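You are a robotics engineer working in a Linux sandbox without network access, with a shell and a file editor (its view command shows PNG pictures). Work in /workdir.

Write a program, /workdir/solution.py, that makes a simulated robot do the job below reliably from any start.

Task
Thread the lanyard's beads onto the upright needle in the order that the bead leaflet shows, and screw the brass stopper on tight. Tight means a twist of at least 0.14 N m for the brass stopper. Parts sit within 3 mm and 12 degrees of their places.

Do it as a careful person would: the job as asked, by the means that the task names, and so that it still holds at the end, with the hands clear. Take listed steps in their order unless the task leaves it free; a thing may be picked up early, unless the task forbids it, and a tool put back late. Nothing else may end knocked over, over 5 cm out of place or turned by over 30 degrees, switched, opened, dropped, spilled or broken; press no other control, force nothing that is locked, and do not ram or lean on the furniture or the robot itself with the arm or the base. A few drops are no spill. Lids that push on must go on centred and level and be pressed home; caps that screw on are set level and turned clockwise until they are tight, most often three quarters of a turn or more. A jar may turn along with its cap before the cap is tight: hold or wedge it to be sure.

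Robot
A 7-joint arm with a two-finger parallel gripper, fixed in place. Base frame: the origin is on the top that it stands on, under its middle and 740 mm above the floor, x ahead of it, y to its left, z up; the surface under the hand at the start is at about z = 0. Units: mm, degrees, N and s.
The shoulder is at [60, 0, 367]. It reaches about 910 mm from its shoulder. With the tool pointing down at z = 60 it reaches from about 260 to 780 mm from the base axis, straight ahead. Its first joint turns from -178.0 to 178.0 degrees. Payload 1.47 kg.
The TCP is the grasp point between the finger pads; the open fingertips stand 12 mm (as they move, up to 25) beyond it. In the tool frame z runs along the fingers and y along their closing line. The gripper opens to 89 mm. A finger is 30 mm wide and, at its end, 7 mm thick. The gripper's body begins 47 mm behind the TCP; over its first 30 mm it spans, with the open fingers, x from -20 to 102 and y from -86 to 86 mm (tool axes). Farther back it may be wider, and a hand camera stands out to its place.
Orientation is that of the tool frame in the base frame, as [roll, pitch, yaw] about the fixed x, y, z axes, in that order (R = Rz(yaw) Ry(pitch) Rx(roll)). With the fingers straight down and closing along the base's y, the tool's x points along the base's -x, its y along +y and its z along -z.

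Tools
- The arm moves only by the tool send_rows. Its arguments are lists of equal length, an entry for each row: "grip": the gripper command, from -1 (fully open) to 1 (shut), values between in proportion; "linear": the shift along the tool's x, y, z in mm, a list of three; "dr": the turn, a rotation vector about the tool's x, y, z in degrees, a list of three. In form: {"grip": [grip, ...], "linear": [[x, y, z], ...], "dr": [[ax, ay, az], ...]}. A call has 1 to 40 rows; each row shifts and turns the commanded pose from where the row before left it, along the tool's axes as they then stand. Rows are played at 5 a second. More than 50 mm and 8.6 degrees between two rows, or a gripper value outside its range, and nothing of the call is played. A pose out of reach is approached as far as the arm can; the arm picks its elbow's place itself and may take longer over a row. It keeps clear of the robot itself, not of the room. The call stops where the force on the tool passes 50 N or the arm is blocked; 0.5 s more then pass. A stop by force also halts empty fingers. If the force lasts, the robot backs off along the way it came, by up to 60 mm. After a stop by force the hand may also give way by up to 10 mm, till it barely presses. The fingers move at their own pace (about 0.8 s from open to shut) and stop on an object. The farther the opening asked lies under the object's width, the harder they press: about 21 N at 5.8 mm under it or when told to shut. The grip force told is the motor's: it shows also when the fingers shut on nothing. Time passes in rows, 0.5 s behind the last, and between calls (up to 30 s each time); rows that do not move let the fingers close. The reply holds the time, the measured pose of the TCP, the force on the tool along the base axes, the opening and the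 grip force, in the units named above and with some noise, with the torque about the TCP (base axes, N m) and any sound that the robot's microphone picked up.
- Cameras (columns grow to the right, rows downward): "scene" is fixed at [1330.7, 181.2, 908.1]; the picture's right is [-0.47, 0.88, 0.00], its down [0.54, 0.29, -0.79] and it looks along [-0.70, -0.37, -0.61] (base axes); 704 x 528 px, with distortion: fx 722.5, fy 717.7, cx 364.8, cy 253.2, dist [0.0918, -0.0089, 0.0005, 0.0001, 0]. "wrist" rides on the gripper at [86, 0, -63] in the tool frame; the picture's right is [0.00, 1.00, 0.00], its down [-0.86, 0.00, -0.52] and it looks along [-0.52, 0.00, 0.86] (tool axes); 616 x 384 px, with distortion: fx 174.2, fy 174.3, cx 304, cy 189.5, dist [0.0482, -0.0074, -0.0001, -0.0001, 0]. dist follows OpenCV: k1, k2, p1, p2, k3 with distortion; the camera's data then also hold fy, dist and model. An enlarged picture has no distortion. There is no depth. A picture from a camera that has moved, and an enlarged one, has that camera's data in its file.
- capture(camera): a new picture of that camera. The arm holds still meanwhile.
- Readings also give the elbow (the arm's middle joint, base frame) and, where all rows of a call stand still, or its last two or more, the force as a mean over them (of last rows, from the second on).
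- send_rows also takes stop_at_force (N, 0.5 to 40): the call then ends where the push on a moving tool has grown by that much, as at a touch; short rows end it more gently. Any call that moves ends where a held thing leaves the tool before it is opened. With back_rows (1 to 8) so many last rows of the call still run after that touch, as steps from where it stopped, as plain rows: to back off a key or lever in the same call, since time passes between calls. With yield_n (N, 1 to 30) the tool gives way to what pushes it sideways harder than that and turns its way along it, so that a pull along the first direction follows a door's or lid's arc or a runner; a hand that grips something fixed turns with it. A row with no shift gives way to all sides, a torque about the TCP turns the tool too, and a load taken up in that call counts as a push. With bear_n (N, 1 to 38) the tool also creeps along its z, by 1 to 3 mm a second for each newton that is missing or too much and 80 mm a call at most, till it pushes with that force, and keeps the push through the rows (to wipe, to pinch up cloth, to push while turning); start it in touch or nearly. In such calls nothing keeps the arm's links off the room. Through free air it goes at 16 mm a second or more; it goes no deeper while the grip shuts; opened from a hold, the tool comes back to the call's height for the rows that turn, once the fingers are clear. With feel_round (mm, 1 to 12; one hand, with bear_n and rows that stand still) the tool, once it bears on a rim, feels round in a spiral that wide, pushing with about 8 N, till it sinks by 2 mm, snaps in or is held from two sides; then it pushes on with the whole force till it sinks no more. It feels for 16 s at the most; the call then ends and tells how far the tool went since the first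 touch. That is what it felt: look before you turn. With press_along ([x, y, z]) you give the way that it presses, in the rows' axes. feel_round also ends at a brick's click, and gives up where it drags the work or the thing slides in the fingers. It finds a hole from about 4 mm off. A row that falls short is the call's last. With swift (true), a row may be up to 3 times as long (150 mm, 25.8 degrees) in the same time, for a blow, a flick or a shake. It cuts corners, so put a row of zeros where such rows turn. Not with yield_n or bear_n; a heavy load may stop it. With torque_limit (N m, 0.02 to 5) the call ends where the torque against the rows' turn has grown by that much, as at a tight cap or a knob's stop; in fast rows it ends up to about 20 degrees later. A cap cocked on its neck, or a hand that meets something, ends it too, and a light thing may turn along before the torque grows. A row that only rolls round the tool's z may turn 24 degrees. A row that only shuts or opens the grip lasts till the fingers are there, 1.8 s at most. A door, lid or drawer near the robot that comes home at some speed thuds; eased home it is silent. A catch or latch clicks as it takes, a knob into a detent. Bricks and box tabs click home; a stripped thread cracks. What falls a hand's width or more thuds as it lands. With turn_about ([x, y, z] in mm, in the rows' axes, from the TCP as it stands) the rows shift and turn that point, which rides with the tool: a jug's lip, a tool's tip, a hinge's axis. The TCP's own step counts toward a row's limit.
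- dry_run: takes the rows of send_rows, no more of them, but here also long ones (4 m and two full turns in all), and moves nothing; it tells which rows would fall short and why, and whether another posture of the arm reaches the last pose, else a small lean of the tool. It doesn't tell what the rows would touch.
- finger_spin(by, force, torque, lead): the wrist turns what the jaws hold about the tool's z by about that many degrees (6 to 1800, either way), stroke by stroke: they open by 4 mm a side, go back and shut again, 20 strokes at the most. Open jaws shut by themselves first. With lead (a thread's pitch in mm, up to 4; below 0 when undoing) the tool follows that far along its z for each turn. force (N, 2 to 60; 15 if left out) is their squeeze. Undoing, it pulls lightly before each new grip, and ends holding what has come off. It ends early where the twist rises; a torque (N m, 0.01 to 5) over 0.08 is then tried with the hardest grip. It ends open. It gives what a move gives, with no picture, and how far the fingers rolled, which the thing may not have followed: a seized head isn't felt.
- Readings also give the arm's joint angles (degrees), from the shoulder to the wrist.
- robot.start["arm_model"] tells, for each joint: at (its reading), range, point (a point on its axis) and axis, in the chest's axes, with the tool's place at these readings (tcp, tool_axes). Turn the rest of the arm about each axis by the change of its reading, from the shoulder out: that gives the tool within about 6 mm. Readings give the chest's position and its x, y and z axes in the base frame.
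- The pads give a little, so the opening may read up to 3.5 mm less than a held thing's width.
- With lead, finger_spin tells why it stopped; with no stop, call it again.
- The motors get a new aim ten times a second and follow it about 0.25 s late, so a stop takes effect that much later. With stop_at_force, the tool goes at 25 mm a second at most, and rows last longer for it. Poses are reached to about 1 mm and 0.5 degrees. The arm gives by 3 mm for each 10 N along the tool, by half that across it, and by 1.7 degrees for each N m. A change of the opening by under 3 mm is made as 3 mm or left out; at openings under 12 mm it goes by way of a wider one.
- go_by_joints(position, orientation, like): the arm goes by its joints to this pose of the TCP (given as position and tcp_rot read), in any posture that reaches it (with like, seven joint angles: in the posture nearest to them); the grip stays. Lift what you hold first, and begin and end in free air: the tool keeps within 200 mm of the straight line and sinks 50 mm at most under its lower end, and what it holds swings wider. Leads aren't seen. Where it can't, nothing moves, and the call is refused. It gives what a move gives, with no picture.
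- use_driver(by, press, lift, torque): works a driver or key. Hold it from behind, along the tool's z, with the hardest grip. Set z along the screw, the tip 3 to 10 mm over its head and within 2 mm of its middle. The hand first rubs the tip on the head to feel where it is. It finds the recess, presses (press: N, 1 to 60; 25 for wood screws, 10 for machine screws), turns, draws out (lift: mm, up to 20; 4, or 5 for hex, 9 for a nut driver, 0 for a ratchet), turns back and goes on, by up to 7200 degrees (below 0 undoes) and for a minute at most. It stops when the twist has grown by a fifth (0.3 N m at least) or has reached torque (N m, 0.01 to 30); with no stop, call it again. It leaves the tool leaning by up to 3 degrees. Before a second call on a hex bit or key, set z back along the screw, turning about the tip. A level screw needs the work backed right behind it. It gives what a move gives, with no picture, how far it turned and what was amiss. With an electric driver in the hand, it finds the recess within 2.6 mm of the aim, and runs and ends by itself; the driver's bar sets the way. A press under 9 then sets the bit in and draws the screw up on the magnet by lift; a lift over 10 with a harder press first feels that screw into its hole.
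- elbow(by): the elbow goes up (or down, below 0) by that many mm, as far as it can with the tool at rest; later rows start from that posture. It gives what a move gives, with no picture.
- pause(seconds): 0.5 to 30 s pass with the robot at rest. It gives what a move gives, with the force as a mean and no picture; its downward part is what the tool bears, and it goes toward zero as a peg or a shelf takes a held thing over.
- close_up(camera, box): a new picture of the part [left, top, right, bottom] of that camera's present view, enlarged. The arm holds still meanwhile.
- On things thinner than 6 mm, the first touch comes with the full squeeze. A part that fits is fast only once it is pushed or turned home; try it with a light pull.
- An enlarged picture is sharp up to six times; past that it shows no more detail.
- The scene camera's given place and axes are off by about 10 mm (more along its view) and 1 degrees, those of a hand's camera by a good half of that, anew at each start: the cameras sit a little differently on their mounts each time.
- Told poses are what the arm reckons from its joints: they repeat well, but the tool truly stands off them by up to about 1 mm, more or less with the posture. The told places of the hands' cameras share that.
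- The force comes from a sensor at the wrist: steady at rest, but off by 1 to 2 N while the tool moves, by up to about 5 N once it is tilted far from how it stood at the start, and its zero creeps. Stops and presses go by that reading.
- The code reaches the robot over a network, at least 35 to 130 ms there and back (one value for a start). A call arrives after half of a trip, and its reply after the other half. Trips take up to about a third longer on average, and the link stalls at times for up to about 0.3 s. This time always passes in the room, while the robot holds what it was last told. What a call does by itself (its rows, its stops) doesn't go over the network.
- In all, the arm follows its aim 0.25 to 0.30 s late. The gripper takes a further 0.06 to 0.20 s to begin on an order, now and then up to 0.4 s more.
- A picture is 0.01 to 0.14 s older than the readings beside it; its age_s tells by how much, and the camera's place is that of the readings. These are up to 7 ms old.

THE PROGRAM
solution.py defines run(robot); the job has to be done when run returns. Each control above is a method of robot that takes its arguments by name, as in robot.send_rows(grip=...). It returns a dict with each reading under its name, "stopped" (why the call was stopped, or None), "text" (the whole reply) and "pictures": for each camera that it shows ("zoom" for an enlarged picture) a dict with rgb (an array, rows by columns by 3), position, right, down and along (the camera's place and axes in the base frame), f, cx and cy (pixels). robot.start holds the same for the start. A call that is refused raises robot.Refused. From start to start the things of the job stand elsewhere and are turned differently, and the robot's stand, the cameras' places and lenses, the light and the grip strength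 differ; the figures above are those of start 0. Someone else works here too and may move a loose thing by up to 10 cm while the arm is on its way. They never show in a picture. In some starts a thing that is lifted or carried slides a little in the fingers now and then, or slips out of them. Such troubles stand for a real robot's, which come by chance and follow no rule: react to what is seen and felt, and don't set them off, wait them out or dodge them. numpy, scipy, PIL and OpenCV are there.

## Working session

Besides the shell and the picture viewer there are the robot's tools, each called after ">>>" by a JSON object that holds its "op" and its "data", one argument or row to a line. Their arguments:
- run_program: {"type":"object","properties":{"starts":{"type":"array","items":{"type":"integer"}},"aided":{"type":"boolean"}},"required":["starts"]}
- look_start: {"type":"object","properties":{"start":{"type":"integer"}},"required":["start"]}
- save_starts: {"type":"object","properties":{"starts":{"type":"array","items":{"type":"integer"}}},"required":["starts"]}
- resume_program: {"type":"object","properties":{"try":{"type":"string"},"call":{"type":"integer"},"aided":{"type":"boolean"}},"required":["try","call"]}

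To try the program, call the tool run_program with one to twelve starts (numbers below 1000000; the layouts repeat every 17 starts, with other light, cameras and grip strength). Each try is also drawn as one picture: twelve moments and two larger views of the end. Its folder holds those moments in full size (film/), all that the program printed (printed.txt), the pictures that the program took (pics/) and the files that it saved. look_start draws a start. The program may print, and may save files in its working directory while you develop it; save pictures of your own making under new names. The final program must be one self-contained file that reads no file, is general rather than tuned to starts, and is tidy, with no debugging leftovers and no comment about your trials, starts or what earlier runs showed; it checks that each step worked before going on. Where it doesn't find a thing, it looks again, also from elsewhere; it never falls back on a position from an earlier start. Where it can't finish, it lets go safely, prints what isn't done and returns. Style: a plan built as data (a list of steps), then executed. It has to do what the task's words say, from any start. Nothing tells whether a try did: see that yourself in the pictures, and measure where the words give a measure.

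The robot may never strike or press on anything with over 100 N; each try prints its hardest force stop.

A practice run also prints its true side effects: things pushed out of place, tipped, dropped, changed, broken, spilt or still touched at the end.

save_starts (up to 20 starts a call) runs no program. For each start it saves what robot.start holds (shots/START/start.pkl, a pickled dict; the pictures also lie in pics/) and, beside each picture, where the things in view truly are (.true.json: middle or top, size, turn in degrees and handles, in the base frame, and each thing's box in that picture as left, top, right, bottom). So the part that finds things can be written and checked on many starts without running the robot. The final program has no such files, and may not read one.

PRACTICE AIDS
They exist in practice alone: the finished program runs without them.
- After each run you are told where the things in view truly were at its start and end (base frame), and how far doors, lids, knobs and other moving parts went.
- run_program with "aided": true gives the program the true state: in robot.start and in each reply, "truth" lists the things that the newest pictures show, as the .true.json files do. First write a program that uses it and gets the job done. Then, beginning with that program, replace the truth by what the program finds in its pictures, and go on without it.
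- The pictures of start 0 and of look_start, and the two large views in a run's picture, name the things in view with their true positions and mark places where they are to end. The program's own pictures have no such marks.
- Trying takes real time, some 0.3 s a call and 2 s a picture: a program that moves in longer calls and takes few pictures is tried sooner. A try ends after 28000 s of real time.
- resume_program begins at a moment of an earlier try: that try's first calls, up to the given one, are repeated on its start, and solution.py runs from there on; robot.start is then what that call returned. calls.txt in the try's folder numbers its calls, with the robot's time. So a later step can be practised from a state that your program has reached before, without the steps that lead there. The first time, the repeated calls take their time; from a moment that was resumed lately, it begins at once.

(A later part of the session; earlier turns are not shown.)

```bash
cd /workdir; cat src/g_job.py
```

```text
# ---------------------------------------------------------------- the job

SURVEY_STATIONS = ((-70.0, 120.0, 90.0), (60.0, 100.0, 0.0), (60.0, -100.0, 0.0), (-70.0, -120.0, -90.0))
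HOVER = 45.0
TOUCH_FORCE = 3.0
TIGHTENING_TORQUE, THREAD_PITCH = 0.2, 0.7
ATTEMPTS = 14


class Job:
    def __init__(self, robot):
        self.robot, self.arm = robot, Arm(robot)
        self.camera = HandCamera(self.arm)
        self.wood = self.bench = self.hold = self.needle_yaw = None
        self.landmarks, self.order, self.table_heights = [], [], []

    # ------------------------------------------------------------ moving about

    def travel(self, goal, rest=0):
        """Goes to a pose over the lowest way that is clear."""
        arm, without = self.arm, self.hold and self.hold.part
        obstacles = self.bench.obstacles(without)
        for height in (LOW_HEIGHT, TRAVEL_HEIGHT, SURVEY_HEIGHT):
            start, end = (pose.raised_to(max(pose.position[2], height)) for pose in (arm.pose, goal))
            crossing = arm.way_to(end, start, step=15.0)
            known = height == SURVEY_HEIGHT or all(self.bench.behind_leaflet_foot(pose.position) < 20 for pose in crossing)
            if known and all(self.bench.clearance(pose, arm.opening, obstacles) > 10 for pose in crossing):
                break
        arm.pass_through([start, end, goal], 25.0 if self.hold else 40.0, rest)

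    def view_from(self, points, rate, places):
        """Goes to the best rated pose over those places from which the points can be seen."""
        obstacles, now = self.bench.obstacles(), self.arm.pose
        poses = [radial_pose(place, spin, lean) for place in places for spin in range(-135, 136, 15)
                 for lean in (0, 15, 30) if lean * abs(spin) < 1400]
        poses = [pose for pose in poses if self.camera.sees(pose, points).all()]
        for pose in sorted(poses, key=lambda pose: rate(self.camera.placed(pose).origin) + pose.lean / 60
                           + apart(pose.position, now.position) / 800 + abs(pose.spin - now.spin) / 300):
            if self.bench.behind_leaflet_foot(pose.position) < -30 and self.bench.clearance(pose, FULL_OPENING, obstacles) > 15:
                self.travel(pose, rest=1)
                return
        raise Mishap("there is no place to look from")

    def look_at(self, point, earlier=()):
        """A close-up of something on the table, from another side than the earlier views."""
        def rate(eye):
            toward = unit(eye - point)
            nearest = max([toward @ unit(view.origin - point) for view in earlier], default=0.0)
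            return abs(np.degrees(np.arccos(toward[2])) - 32) / 20 + 6 * max(0, nearest - 0.68) + 3 * self.bench.hides(eye, point)

        self.view_from(point[None], rate, point * [1, 1, 0] + lattice([-270, -270, TRAVEL_HEIGHT], [270, 270, TRAVEL_HEIGHT], 60.0))
        return self.camera.around(point, 30.0)

    def look_down(self, place, spin):
        """Two pictures that together show the table around a place."""
        pose = radial_pose(within_reach(place, SURVEY_HEIGHT), spin)
        if self.bench:
            self.travel(pose, rest=1)
        else:
            self.arm.move(pose, rest=1)
        return [self.camera.part(np.array([column, 0.29]) * self.camera.size, 2.0) for column in (0.31, 0.68)]

    def stations_around(self, place, spread=1.0):
        outward = bearing(place - SHOULDER)
        return [(place + spread * (out * heading(outward) + left * heading(outward + 90)), spin)
                for out, left, spin in SURVEY_STATIONS]

    # ------------------------------------------------------------ getting to know the table

    def first_sight_of_block(self):
        """Where the needle's block roughly is."""
        pictures, facing = self.robot.start["pictures"], bearing(self.arm.position - SHOULDER)
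        for swing in (0, 45, -45, 90, -90, None):
            for view in (View(pictures["scene"]), View(pictures["wrist"])):
                found = find_block(view, table_colour([view]))
                if found:
                    yield found[0]
            if swing is not None:
                self.arm.unfold_to(radial_pose(at_height(SHOULDER + 330 * heading(facing + swing), SURVEY_HEIGHT + 50)))
                pictures = {name: self.robot.capture(camera=name)["pictures"][name] for name in ("scene", "wrist")}

    def survey(self):
        for guess in self.first_sight_of_block():
            self.arm.unfold_to(radial_pose(within_reach(guess, SURVEY_HEIGHT + 40)))
            views = [view for station in self.stations_around(guess) for view in self.look_down(*station)]
            self.wood = table_colour(views)
            sightings = [sighting for view in views for sighting in sight_parts(view, self.wood)]
            self.landmarks = [(group, 8.0, 2.0, 0.6) for group in grouped(sightings, 28.0) if len(group) > 1]
            if len(self.landmarks) < 4:
                continue
            calibrate(self.camera.mount, self.landmarks)
            blocks = [block for block in (find_block(view, self.wood) for view in views) if block]
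            if len(blocks) < 2:
                continue
            middle, yaws = np.median([block[0] for block in blocks], axis=0), np.array([block[1] for block in blocks])
            board = find_board(views, self.wood, middle)
            if board:
                self.bench = Bench(middle, yaws[0] + np.median(wrap(yaws - yaws[0], 180)), board, views, self.wood)
                self.note(sightings)
                return
        raise Failure("the needle and the leaflet were not found")

    def note(self, sightings):
        """Adds the things sighted to the loose parts, unless they are known or are no parts."""
        bench = self.bench
        for group in sorted(grouped(sightings, 14.0), key=lambda group: (group[0].family == "black", -len(group))):
            place, family = middle_of(group), group[0].family
            drawn = -5 < bench.behind_leaflet_foot(place) and all(bench.hides(one.view.origin, place) for one in group)
            metal = family == "black" and not bench.over_block(place, BLOCK_HALF) and bench.over_block(place, TABS_HALF, 4.0)
            threaded = any(np.linalg.norm(np.cross(one.view.rays(one.pixel)[0], at_height(bench.needle, z) - one.view.origin)) < 9
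                           for one in group for z in np.arange(BLOCK_TOP, bench.stack_top, 5.0))
            if not (drawn or metal or threaded or any(apart(part.place, place) < 14 for part in bench.parts)):
                bench.parts.append(Part(family, place))

    def measure_needle(self):
        """Finds the needle's tip from several sides, which also settles the camera's mount."""
        bench, views = self.bench, []

        def cluttered(pose):
            eye = self.camera.placed(pose).origin
            behind = [eye + (point - eye) * eye[2] / (eye[2] - point[2])
                      for point in (at_height(bench.needle, NEEDLE_TOP), pose.position - 18 * UP)]
            return sum(1 - bench.bare_share(place, 40) + sum(apart(part.place, place) < 40 for part in bench.parts)
                       for place in behind)

        def look(spin, aside):
            poses = [radial_pose(at_height(bench.needle, TRAVEL_HEIGHT), spin + change) for change in (0, 15, -15, 30, -30)]
            pose = min((pose.shifted(aside * pose.rotation[:, 1]) for pose in poses), key=lambda pose: round(cluttered(pose), 1))
            self.travel(pose, rest=2)
            views.append(self.camera.around(at_height(bench.needle, NEEDLE_TOP), 14.0))

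        for rounds in (((-100, 0), (100, 0), (0, 70), (0, 0)), ((-50, -60), (50, 60), (20, 0)), ((-130, 0), (130, 0), (-20, 0))):
            for spin, aside in rounds:
                look(spin, aside)
            tip = at_height(bench.needle, NEEDLE_TOP - NEEDLE_RADIUS)
            for within in (9.0, 1.5):
                seen = [Sighting("tip", find_needle_tip(view, tip, within), view) for view in views]
                tip = calibrate(self.camera.mount, self.landmarks + [(seen, NEEDLE_TOP - NEEDLE_RADIUS, 0.5, 0.15)])[-1]
            places = np.array([one.view.on_plane(one.pixel, tip[2])[0] for one in seen])
            agree = np.linalg.norm(places - tip, axis=1) < 0.6
            if agree[-1] and agree.sum() >= 4:
                bench.needle, self.needle_yaw = at_height(places[-1], 0.0), self.arm.pose.yaw
                return
        raise Failure("the needle's tip was not found")

    def read_badges(self, slant):
        """What the beads on the leaflet look like, in their order; None for those that cannot be read."""
        board = self.bench.board
        badges = np.array([badge_points(board, panel) for panel in BEAD_PANELS])
        normal = unit(np.cross(board.points(0, 1) - board.points(0, 0), board.points(1, 0) - board.points(0, 0)))

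        def rate(eye):
            return -4000 * ((eye - badges) @ normal / ((eye - badges) ** 2).sum(1)).min()

        places = lattice([-240, slant - 40, SURVEY_HEIGHT], [-60, slant + 40, SURVEY_HEIGHT], 40.0)
        self.view_from(board.points(*lattice([60, 10], [410, 130], 400.0).T), rate, board.foot + places @ turn(UP, board.back).T)
        likenesses = {}
        for columns in ((0, 1, 2), (3, 4)):
            panels = [panel for panel in BEAD_PANELS if panel % PANELS_IN_A_ROW in columns]
            corners = [badge_points(board, panel, *lattice([-22, -22], [22, 22], 44.0).T) for panel in panels]
            view = self.camera.around(np.concatenate(corners), 0.0)
            likenesses.update({panel: read_badge(view, board, panel) for panel in panels})
        return [likenesses[panel] for panel in BEAD_PANELS]

    def size_up(self, part):
        """What an upright part looks like, and its pose for each shape; None if nothing is there."""
        def rate(eye):
            return max(0, np.degrees(np.arccos(unit(eye - part.place)[2])) - 30) / 8 + 3 * self.bench.hides(eye, part.place)

        pose = self.arm.pose
        if not self.camera.sees(pose, part.place, 25.0) or rate(self.camera.placed(pose).origin) > 0.9:
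            self.view_from(part.place + lattice([-40, -40, 0], [40, 40, 0], 80.0), rate,
                           part.place * [1, 1, 0] + lattice([-240, -240, 300], [240, 240, 300], 80.0))
        outline = outline_near(self.camera.around(part.place, 25.0), part.family, part.place, 15.0, self.wood)
        if outline is None:
            return None
        guess = outline.view.on_plane(outline.pixels[:, 0].mean(0), 8.0)[0]
        fits = {shape: fit_upright(shape, [outline], guess, resting_on(0.0)) for shape in (*BEADS, STOPPER)}
        return Likeness(colour_within(outline, self.wood), {shape: fit.misfit for shape, fit in fits.items()}), fits

    def take_stock(self):
        """Reads the leaflet and finds a part for each of its pictures."""
        bench, sized = self.bench, {}
        for slant, spread in ((0, 0.0), (50, 1.4), (-50, 0.6), (0, 1.8)):
            if spread:
                for station in self.stations_around(bench.needle, spread):
                    self.note([one for view in self.safely_down(*station) for one in sight_parts(view, self.wood)])
            wanted = self.read_badges(slant) + [Likeness("yellow", {STOPPER: 0.1})]
            waiting = list(bench.parts)
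            while waiting:
                part = min(waiting, key=lambda part: apart(part.place, self.camera.placed(self.arm.pose).origin))
                waiting.remove(part)
                sized[part] = self.size_up(part)
            bench.parts = [part for part in bench.parts if sized[part]]
            pairs = all(wanted) and pair_up(wanted, [sized[part][0] for part in bench.parts])
            if pairs:
                for index, item in pairs:
                    part = bench.parts[index]
                    part.item, part.fit = item, sized[part][1][item.shape]
                    part.place = part.fit.centre
                self.order = [item for _, item in pairs[:-1]]
                return
        raise Failure("the parts on the table could not be matched with the leaflet")

    def safely_down(self, place, spin):
        """Looks down on a place, keeping in front of the leaflet."""
        too_far = max(0.0, self.bench.behind_leaflet_foot(place) + 40)
        return self.look_down(place - too_far * heading(self.bench.board.back), spin)

    # ------------------------------------------------------------ finding a part

    def examine(self, part, item):
        """Looks at a part from several sides to learn its pose. Forgets it if it is not there."""
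        bench, views, seen, fit = self.bench, [], [], None
        shapes = {other.shape for other in (*self.order, BRASS_STOPPER) if other.family == part.family}
        while len(views) < 4 and (len(seen) < 2 or len(seen) < 3 and fit.tilt > 0):
            views.append(self.look_at(part.place, views))
            outline = outline_near(views[-1], part.family, part.place, 22.0, self.wood)
            if outline is None and not seen:
                break
            if outline:
                seen.append(outline)
                part.place = outline.view.on_plane(outline.pixels[:, 0].mean(0), part.place[2])[0]
            if len(seen) > 1:
                guess = crossing_point(seen)
                fit = min((fit_any_way(shape, seen, guess, resting_on(bench.ground_at(guess))) for shape in shapes),
                          key=lambda fit: fit.score)
        if fit is None or fit.misfit > 0.45:
            bench.parts.remove(part)
            return
        colours = [colour_within(outline, self.wood) for outline in seen]
        part.item, part.fit, part.place = Item(max(colours, key=colours.count), fit.shape), fit, fit.centre

    def searches(self, near):
        """Takes one look after another, ever farther from a place, and notes the parts that each shows."""
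        needle = self.bench.needle
        stations = [(near, 0.0), *self.stations_around(needle), None, *self.stations_around(needle, 2.2), None]
        for station in stations:
            if station:
                views = self.safely_down(*station)
                self.note([one for view in views for one in sight_parts(view, self.wood)])
            else:
                self.note(self.sight_from_afar())
            yield

    def sight_from_afar(self):
        """What the fixed camera shows, shifted so that the block is where it belongs."""
        view = View(self.robot.capture(camera="scene")["pictures"]["scene"])
        wood = table_colour([view])
        block = find_block(view, wood)
        if block and apart(block[0], self.bench.needle) < 40:
            view.told_origin += at_height(self.bench.needle - block[0], 0.0)
        return sight_parts(view, wood)

    def locate(self, item, near):
        """A part that is the item, with its pose."""
        def candidates():
            parts = [part for part in self.bench.parts
                     if part.item == item or part.item is None and part.family == item.family]
            return sorted(parts, key=lambda part: (part.item is None, part.fit is None, apart(part.place, near)))

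        for _ in chain([None], self.searches(near)):
            while candidates():
                part = candidates()[0]
                if part.fit:
                    return part
                self.examine(part, item)
        raise Failure(f"the {item} was not found")

    # ------------------------------------------------------------ handling a part

    def touch_down(self, pose, slack):
        """Sinks straight to a pose until something is touched. Returns how far above the pose that was."""
        arm = self.arm
        if not arm.move(pose.shifted(slack * UP), step=5.0, stop_at_force=TOUCH_FORCE + 1):
            arm.move(pose.shifted(-3 * UP), step=1.2, stop_at_force=TOUCH_FORCE)
        return arm.position[2] - pose.position[2]

    def pick(self, part, grasp):
        """Takes a part, after a last look from close by."""
        arm, old = self.arm, part.fit
        arm.set_opening(grasp.opening, wait=False)
        self.travel(grasp.pose_at(old).shifted(HOVER * UP), rest=1)
        outline = outline_near(self.camera.around(old.centre, 24.0), part.family, old.centre, 20.0, self.wood)
        part.fit = None
        if outline is None:
            self.bench.parts.remove(part)
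            raise Mishap("it is no longer there")
        ground = resting_on(self.bench.ground_at(old.centre))
        fit = best_fit(old.shape, [outline], old.frame @ frames_from(range(-8, 9, 2), [0], [0]), old.centre, ground)
        part.place = fit.centre
        if fit.misfit > 0.35 or apart(fit.centre, old.centre) > 5:
            raise Mishap("it has moved")
        if fit.shape.has_flats and fit.tilt == 0:
            grasp = replace(grasp, yaw=grasp.yaw + wrap(bearing(fit.frame[:, 0]) - bearing(old.frame[:, 0])))
        pose = grasp.pose_at(fit)
        closing = (FINGER_TIP - finger_tip(grasp.opening)) * np.cos(np.radians(grasp.lean))
        arm.move(pose.shifted((HOVER - 10) * UP))
        table = self.touch_down(pose.shifted(-(FINGER_LIFT + closing) * UP), 4.0)
        if table > 3.5:
            raise Mishap("a finger came down on something")
        self.table_heights.append(table)
        arm.move(pose.shifted(table * UP), rest=1)
        arm.close()
        width = fit.shape.reach(fit.frame, pose.rotation[:, 1]) * 2
        if not width - 3.5 < arm.opening < width + 2:
            arm.set_opening(grasp.opening)
            raise Mishap("the fingers did not close on it")
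        centre = (fit.centre + (table - np.median(self.table_heights)) * UP - arm.position) @ arm.rotation
        self.hold = Hold(part, fit.shape, centre * [1, 0, 1], arm.rotation.T @ fit.frame)
        arm.holding = True
        return fit

    def let_go(self):
        self.arm.holding = False
        self.arm.set_opening(self.arm.opening + 13)
        self.hold = None

    def put_down(self, lean, spin):
        """Sets the held part on a free spot."""
        arm, hold = self.arm, self.hold
        pose = choose_spot(self.bench, hold, lean, spin, arm.position)
        if pose is None:
            raise Failure("there is no free spot on the table")
        if lean > 45 and arm.pose.lean < 30:
            self.travel(replace(pose, lean=20.0).raised_to(TRAVEL_HEIGHT))
        self.travel(pose.shifted(20 * UP))
        self.touch_down(pose.shifted(np.median(self.table_heights) * UP), 5.0)
        arm.nudge(0.5 * UP)
        hold.part.place, hold.part.fit = hold.centre_at(arm.pose), None
        self.let_go()
        if lean > 45:
            self.travel(replace(pose, lean=20.0).raised_to(TRAVEL_HEIGHT))

    def relay(self, grasp, fit):
        """Sets the held part down where, and so that, it can be taken better."""
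        if grasp.purpose == "erect":
            self.put_down(min(grasp.lean + fit.tilt, STEEPEST_LEAN), 0.0)
        else:
            lying = wrap(grasp.yaw - bearing(fit.axis)) if 0 < fit.tilt < 150 and grasp.lean == 0 else 0.0
            self.put_down(grasp.lean, float(np.clip(lying, -120, 120)))

    def bring_over_needle(self):
        """Carries the held part to the needle and looks how it sits in the fingers."""
        arm, hold, bench = self.arm, self.hold, self.bench
        yaw = self.needle_yaw
        if hold.shape.has_flats:
            flat = bearing(Pose(bench.needle, yaw).rotation @ hold.frame[:, 0])
            yaw += wrap(bench.block_yaw - flat, 60.0)
        self.travel(Pose(at_height(bench.needle, TRAVEL_HEIGHT), yaw), rest=1)
        expected = arm.position + arm.rotation @ hold.centre
        view = self.camera.around(expected, 20.0)
        outline = outline_in_hand(view, expected, arm.opening, self.wood)
        fit = outline and fit_in_hand(hold.shape, outline, expected, arm.rotation @ hold.frame, arm.rotation[:, 1])
        if fit is None or fit.tilt > 0 or fit.misfit > 0.4 or np.linalg.norm(fit.centre - expected) > 2.0:
            raise Mishap("it has shifted in the fingers")
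        self.hold = replace(hold, centre=(fit.centre - arm.position) @ arm.rotation * [1, 0, 1])
        return yaw

    def over_tip(self, yaw, depth):
        """The pose in which the needle is so deep in the held part."""
        pose = Pose(at_height(self.bench.needle, NEEDLE_TOP - depth + self.hold.shape.half_height), yaw)
        return pose.shifted(-pose.rotation @ self.hold.centre)

    def enter(self, yaw, depth):
        """Lowers the held part so deep onto the needle. Returns how deep it got."""
        arm, correction = self.arm, np.zeros(3)
        tip = self.over_tip(yaw, 0.0).position
        for _ in range(4):
            arm.settle(self.over_tip(yaw, -3.0).shifted(correction))
            arm.nudge(-(arm.position[2] - tip[2] + depth) * UP, step=1.5, stop_at_force=5.0)
            reached = tip[2] - arm.position[2]
            if reached > depth - 2.5:
                break
            push = at_height(arm.reading["ft_force"], 0.0)
            correction = at_height(arm.position - tip, 0.0) + 0.8 * push / max(np.linalg.norm(push), 1.5)
            arm.nudge((reached + 3) * UP)
        return reached

    def on_needle(self, item):
        """Whether the item is seen as the top of the stack."""
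        bench = self.bench
        centre = at_height(bench.needle, bench.stack_top + item.shape.half_height)
        for change in (0, 70, -70):
            pose = Pose(at_height(bench.needle, TRAVEL_HEIGHT), self.needle_yaw + change)
            self.travel(pose.shifted(max(0.0, 0.7 * (TRAVEL_HEIGHT + 63 - centre[2]) - 86) * pose.rotation[:, 0]), rest=1)
            if seen_on_needle(self.camera.around(centre, 24.0), item, centre, self.wood):
                return True
        return False

    def slide_on(self, item, yaw):
        """Leads the held bead down the needle and lets it go."""
        arm, room = self.arm, NEEDLE_TOP - self.bench.stack_top
        if self.enter(yaw, min(9.0, room - 3)) < 5:
            raise Mishap("it did not go onto the needle")
        lowest = max(self.over_tip(yaw, room - 4).position[2], NEEDLE_TOP - 34)
        if arm.position[2] > lowest + 2:
            arm.nudge((lowest - arm.position[2]) * UP, step=5.0, stop_at_force=6.0)
        self.let_go()

    def screw_on(self, item, yaw):
        """Sets the held stopper on the needle's thread and turns it until it is tight."""
        arm = self.arm
        if self.enter(yaw, 6.0) < 3:
            raise Mishap("it did not go onto the needle")
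        arm.nudge(-6 * UP, step=1.0, stop_at_force=4.0)
        self.hold, arm.holding = None, False
        for _ in range(5):
            arm.reading = self.robot.finger_spin(by=1080, force=20, torque=TIGHTENING_TORQUE, lead=THREAD_PITCH)
            if "torque" in (arm.reading["stopped"] or ""):
                arm.set_opening(36.0)
                return
        raise Failure("the stopper did not come tight")

    def mount(self, item, put_on):
        """Gets the item onto the needle, starting over whenever something goes wrong on the way."""
        bench, tried, near = self.bench, [], self.bench.needle
        for _ in range(ATTEMPTS):
            try:
                part = self.locate(item, near)
                near, grasp = part.place, choose_grasp(bench, part, tried)
                if grasp is None:
                    raise Failure(f"there is no room to take the {item}")
                tried.append(grasp)
                fit = self.pick(part, grasp)
                if grasp.purpose != "thread":
                    self.relay(grasp, fit)
                    tried.clear()
                    continue
                put_on(item, self.bring_over_needle())
                bench.parts.remove(part)
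            except Mishap as mishap:
                print(f"  {item}: {mishap}")
                near = self.arm.position
                if not self.recover():
                    continue
            if self.on_needle(item):
                bench.stack_top += 2 * item.shape.half_height
                return
            print(f"  {item}: it is not on the needle")
        raise Failure(f"the {item} could not be put on")

    def recover(self):
        """Frees the hand after a mishap. Returns whether a part was lost right over the needle."""
        arm, hold = self.arm, self.hold
        if hold and arm.opening > 10:
            try:
                self.put_down(0.0, 0.0)
            except Dropped:
                pass
        lost = self.hold is not None
        if lost:
            self.bench.parts.remove(hold.part)
            self.hold, arm.holding = None, False
        return lost and apart(arm.position, self.bench.needle) < 8

    def withdraw(self):
        """Leaves the hand empty, open and high above the table."""
        arm = self.arm
        if self.hold:
            self.recover()
        arm.move(arm.pose.raised_to(max(arm.position[2], 300.0)))
        arm.set_opening(FULL_OPENING)


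# ---------------------------------------------------------------- the plan

@dataclass(frozen=True)
class Step:
    text: str
    action: object
    arguments: tuple = ()


def preparation(job):
    return [Step("find the needle, the leaflet and the loose parts", job.survey),
            Step("measure the needle's tip", job.measure_needle),
            Step("read the leaflet and match the parts with it", job.take_stock)]


def assembly(job):
    return [*(Step(f"thread the {item}", job.mount, (item, job.slide_on)) for item in job.order),
            Step("screw the brass stopper tight", job.mount, (BRASS_STOPPER, job.screw_on))]


def execute(plan, errors):
    """Carries out the steps in their order. Returns whether all of them were done."""
    for index, step in enumerate(plan):
        print(step.text)
        try:
            step.action(*step.arguments)
        except errors as error:
            print(f"Stopped: {error}. Not done: " + "; ".join(left.text for left in plan[index:]))
            return False
    return True


def run(robot):
    job, errors = Job(robot), (Failure, robot.Refused)
    done = execute(preparation(job), errors)
    if not done:
        print("No bead is threaded and the stopper is not on.")
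    done = done and execute(assembly(job), errors)
    if execute([Step("take the hand clear", job.withdraw)], errors) and done:
        print("The beads are threaded and the stopper is tight.")
```

```bash
cd /workdir; cat dev/spy.py dev/build.sh dev/geo.py dev/mont.py; cat dev/data.py; cat solution.py
```

```text
"""dev wrapper: logs calls, fits and truth"""
import sys, time, pickle, numpy as np, traceback
import sol
from scipy.spatial.transform import Rotation as Rot
np.set_printoptions(precision=2,suppress=True,linewidth=200)
class Spy:
    def __init__(s,robot): s.r=robot; s.start=robot.start; s.Refused=robot.Refused; s.n=0; s.last=robot.start; s.truth=None
    def __getattr__(s,name):
        f=getattr(s.r,name)
        def call(**kw):
            s.n+=1; r=f(**kw); s.last=r
            if r.get('truth') is not None and name in('capture','close_up'): T=r['truth']; s.truth=T['things'] if isinstance(T,dict) else T
            if name not in('close_up','capture'):
                o={k:v for k,v in kw.items() if k not in('grip','linear','dr','position','orientation','like')}
                print('    #%d %.1f %s%s %s'%(s.n,r['time_s'],name[:6],len(kw.get('grip',[])),o or ''),r['position'],r['tcp_rot'],'F',r['ft_force'],'w',r['gripper_width'],np.round(r['joint angles']).astype(int).tolist(),(r['stopped'] or '')[:70],[l for l in r['text'].split('\n') if 'sound' in l or 'rolled' in l] or '')
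            else: print('    #%d pic'%s.n)
            return r
        return call
SAVE=[]
def nearest(spy,p):
    T=[t for t in spy.truth or [] if t['name'].endswith('bead') or 'stopper' in t['name']]
    if not T: return None
    return min(T,key=lambda t:np.linalg.norm(np.array(t['centre'])-p))
def run(robot,main=None):
    out=sys.stdout; sys.stdout=open('log.txt','w',buffering=1); spy=Spy(robot)
    def show(tag,f):
        if f is None: print('  >>',tag,None); return
        t=nearest(spy,f.centre)
        print('  >>',tag,f.shape.name,f.centre,'tilt %.0f brg %.0f mis %.2f sc %.2f'%(f.tilt,sol.bearing(f.axis),f.misfit,f.score),t and ('TRUE',t['name'][:5],f.centre-t['centre'],t['tilt'],t['yaw']))
    def wrapf(name,after):
        g=getattr(sol,name)
        def w(*a,**k):
            r=g(*a,**k); after(a,r); return r
        setattr(sol,name,w)
    def wrapm(name,after):
        g=getattr(sol.Job,name)
        def w(self,*a,**k):
            try: r=g(self,*a,**k)
            except sol.Failure as e: print('  !!',name,type(e).__name__,e); raise
            after(self,a,r); return r
        setattr(sol.Job,name,w)
    def keep(tag,**k): SAVE.append(dict(tag=tag,n=spy.n,truth=spy.truth,**k))
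    wrapf('fit_in_hand',lambda a,r:(show('hand %s'%(r.centre-a[2]),r),keep('hand',shape=a[0].name,guess=a[2],frame=a[3],line=a[4],opening=spy.last['gripper_width'])))
    wrapf('fit_any_way',lambda a,r:(show('any%d'%len(a[1]),r)))
    wrapf('choose_grasp',lambda a,r:print('  >> grasp',r and (r.purpose,'spin %.0f lean %.0f off %.1f open %.0f'%(r.pose_at(a[1].fit).spin,r.lean,r.offset,r.opening))))
    wrapf('seen_on_needle',lambda a,r:(print('  >> seen',r),keep('stack',item=str(a[1]),centre=a[2])))
    wrapf('calibrate',lambda a,r:print('  >> mount',a[0],r[-1]))
    wrapm('pick',lambda s,a,r:(show('pick',r),print('  >> held',s.hold.centre,'table',np.round(s.table_heights[-1],2))))
    wrapm('enter',lambda s,a,r:print('  >> entered %.1f'%r))
    wrapm('measure_needle',lambda s,a,r:print('  >> needle',s.bench.needle,s.needle_yaw,s.bench.block_yaw,s.bench.board))
    wrapm('examine',lambda s,a,r:(print('  >> examined',a[0].family,a[0].place,a[0].item,a[0] in s.bench.parts),keep('examine',place=a[0].place,family=a[0].family)))
    wrapm('take_stock',lambda s,a,r:(print('  >> stock',[(str(p.item),p.place[:2].round().tolist()) for p in s.bench.parts]),keep('stock',mount=s.camera.mount,wood=s.wood)))
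    t0=time.time()
    try: (main or sol.run)(spy)
    except Exception: traceback.print_exc(file=sys.stdout)
    print('real %.0f s, cpu %.0f'%(time.time()-t0,time.process_time()))
    pickle.dump(SAVE,open('save.pkl','wb'))
#!/bin/sh
cd /workdir; cat src/[a-z]_*.py > dev/sol.py
import numpy as np, cv2, json, pickle
from scipy.spatial.transform import Rotation as Rot
np.set_printoptions(precision=2,suppress=True,linewidth=200)
def camR(p): return np.array([p['right'],p['down'],p['along']],float).T
def K(p): return np.array([[p['f'],0,p['cx']],[0,p.get('fy',p['f']),p['cy']],[0,0,1.]])
def ray(p,uv):
    n=cv2.undistortPoints(np.array(uv,float).reshape(-1,1,2),K(p),np.array(p.get('dist',[0]*5),float)).reshape(-1,2)
    d=np.c_[n,np.ones(len(n))]@camR(p).T
    return d/np.linalg.norm(d,axis=1)[:,None]
def onplane(p,uv,z):
    d=ray(p,uv); o=np.array(p['position'],float)
    return o+d*((z-o[2])/d[:,2])[:,None]
def proj(p,X):
    Xc=(np.array(X,float).reshape(-1,3)-p['position'])@camR(p)
    return cv2.projectPoints(Xc,np.zeros(3),np.zeros(3),K(p),np.array(p.get('dist',[0]*5),float))[0].reshape(-1,2)
def start(i): return pickle.load(open(f'/workdir/shots/{i}/start.pkl','rb'))
def truth(i,c='scene'): return json.load(open(f'/workdir/shots/{i}/pics/000_{c}.true.json'))['things']
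from PIL import Image
def load(path):
    p={k:(np.array(v) if isinstance(v,list) else v) for k,v in json.load(open(path[:-4]+'.json')).items()}
    p['rgb']=np.array(Image.open(path).convert('RGB')); return p
def fix(p,x):
    """x: camera-frame shift(3) and rotvec deg(3)"""
    R=camR(p); q=dict(p); q['position']=p['position']+R@x[:3]
    R2=R@Rot.from_rotvec(x[3:6],degrees=True).as_matrix(); q['right'],q['down'],q['along']=R2.T; return q
import sys
from PIL import Image, ImageDraw
def mont(files,out,cols=2,scale=1.0,label=True):
    ims=[Image.open(f).convert('RGB') if isinstance(f,str) else Image.fromarray(f) for f in files]
    ims=[i.resize((int(i.width*scale),int(i.height*scale)),Image.LANCZOS) if scale!=1 else i for i in ims]
    w=max(i.width for i in ims);h=max(i.height for i in ims)
    W=Image.new('RGB',(w*cols,h*((len(ims)+cols-1)//cols)))
    for k,i in enumerate(ims):
        W.paste(i,(w*(k%cols),h*(k//cols)))
        if label and isinstance(files[k],str): ImageDraw.Draw(W).text((w*(k%cols)+3,h*(k//cols)+3),files[k].split('/')[-1][:-4],fill=(0,255,255))
    W.save(out)
if __name__=='__main__':
    mont(sys.argv[4:],sys.argv[1],int(sys.argv[2]),float(sys.argv[3]))
import sys,glob,time; sys.path.insert(0,'/workdir/dev')
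from geo import *
from sol import *
from mont import mont
def runs(pat='010_*'):
    for d in sorted(glob.glob('/workdir/runs/'+pat)):
        o=pickle.load(open(d+'/out.pkl','rb'))
        for k in ('wholes','views','needle','leaflet'):
            for v in o.get(k,[]): v.rgb=v.rgb.astype(np.float32)
        for p,v in o.get('zooms',[]): v.rgb=v.rgb.astype(np.float32)
        o['name']=d.split('start')[-1]; o['dir']=d
        T=o['truth']; o['T']=T['things'] if isinstance(T,dict) else T
        o['parts']=[t for t in o['T'] if t['name'] in ('disc bead','round bead','barrel bead','hex bead','brass stopper')]
        o['wood']=table_colour(o['views'])
        yield o
def crop(v,p,half,size=128):
    u=v.pixels(p); s=half*v.scale(p)
    M=np.array([[2*s/size,0,u[0]-s],[0,2*s/size,u[1]-s]])
    return cv2.warpAffine(v.rgb,M,(size,size),flags=cv2.INTER_CUBIC|cv2.WARP_INVERSE_MAP).clip(0,255).astype(np.uint8)
FAM=['black','reddish','blue','yellowish','reddish','green','reddish','blue','black','yellowish']
SH=[DISC,ROUND,BARREL,HEX,ROUND,HEX,BARREL,ROUND,DISC,STOPPER]
def draw(o,fit,size=160,half=19):
    v=o.view; p=fit.centre; im=crop(v,p,half,size).copy(); u=v.pixels(p); s=half*v.scale(p)
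    f=lambda px:((px-u+s)*size/(2*s)*16).astype(np.int32)
    for q in f(o.pixels.reshape(-1,2)): cv2.circle(im,tuple(q.tolist()),12,(255,255,255),-1,cv2.LINE_AA,4)
    cv2.polylines(im,[cv2.convexHull(f(v.pixels(p+fit.shape.corners@fit.frame.T)))],True,(0,255,255),1,cv2.LINE_AA,4)
    e=np.sign(fit.frame[:,2]@(v.origin-p))
    cv2.polylines(im,[f(v.pixels(p+e*fit.shape.half_height*fit.frame[:,2]+2.5*ring(16)@fit.frame[:,:2].T))],True,(255,0,255),1,cv2.LINE_AA,4)
    return im
import sys; sys.path.insert(0,'/workdir/dev')
from spy import run
```

```bash
cd /workdir; python3 - <<'E'
s=open('dev/spy.py').read()
s=s.replace("s.n+=1; r=f(**kw); s.last=r\n","s.n+=1; r=f(**kw)\n            if 'gripper_width' in r: s.last=r\n")
open('dev/spy.py','w').write(s)
E
sh dev/build.sh
```

```text
(no output)
```

>>> {"op": "run_program", "data": {
  "starts": [102],
  "aided": true
}}

```text
start 102: the program ran to its end; ended at 366 s after 248 calls; force stops 0; side effects: none; picture: runs/012_start102/film.png
truly, at the start (base frame, mm): disc bead middle [644.0, -385.0, 5.0], turned 147.0 degrees; round bead middle [423.0, -307.0, 9.0], turned -36.0 degrees; barrel bead middle [567.0, -204.0, 10.0], turned 36.0 degrees; hex bead middle [394.0, -427.0, 8.0], turned 11.0 degrees; round bead middle [469.0, -384.0, 9.0], turned 34.0 degrees; hex bead middle [550.0, -397.0, 8.0], turned -41.0 degrees; barrel bead middle [601.0, -275.0, 10.0], turned 102.0 degrees; round bead middle [300.0, -257.0, 9.0], turned 50.0 degrees; disc bead middle [390.0, -379.0, 5.0], turned 57.0 degrees; brass stopper middle [631.0, -139.0, 8.0], turned -57.0 degrees; blue strand middle [155.0, -325.0, 4.0]; blue cord plug middle [150.0, -451.0, 7.0], turned 180.0 degrees; blue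 cord plug middle [150.0, -199.0, 7.0], turned -180.0 degrees; orange strand middle [98.0, -325.0, 4.0]
truly, at the end (base frame, mm): disc bead middle [514.0, -325.0, 25.0], turned 123.0 degrees; round bead middle [516.0, -324.0, 39.0], turned -30.0 degrees; barrel bead middle [514.0, -325.0, 57.0], turned 9.0 degrees; hex bead middle [514.0, -325.0, 75.0], turned -5.0 degrees; round bead middle [514.0, -324.0, 91.0], turned 78.0 degrees; hex bead middle [515.0, -324.0, 107.0], turned -65.0 degrees; barrel bead middle [614.0, -233.0, 9.0], turned 52.0 degrees; round bead middle [300.0, -257.0, 9.0], turned 50.0 degrees; disc bead middle [467.0, -216.0, 5.0], turned 77.0 degrees; brass stopper middle [631.0, -139.0, 8.0], turned -57.0 degrees; bead leaflet middle [513.0, -591.0, 133.0], turned -180.0 degrees
```

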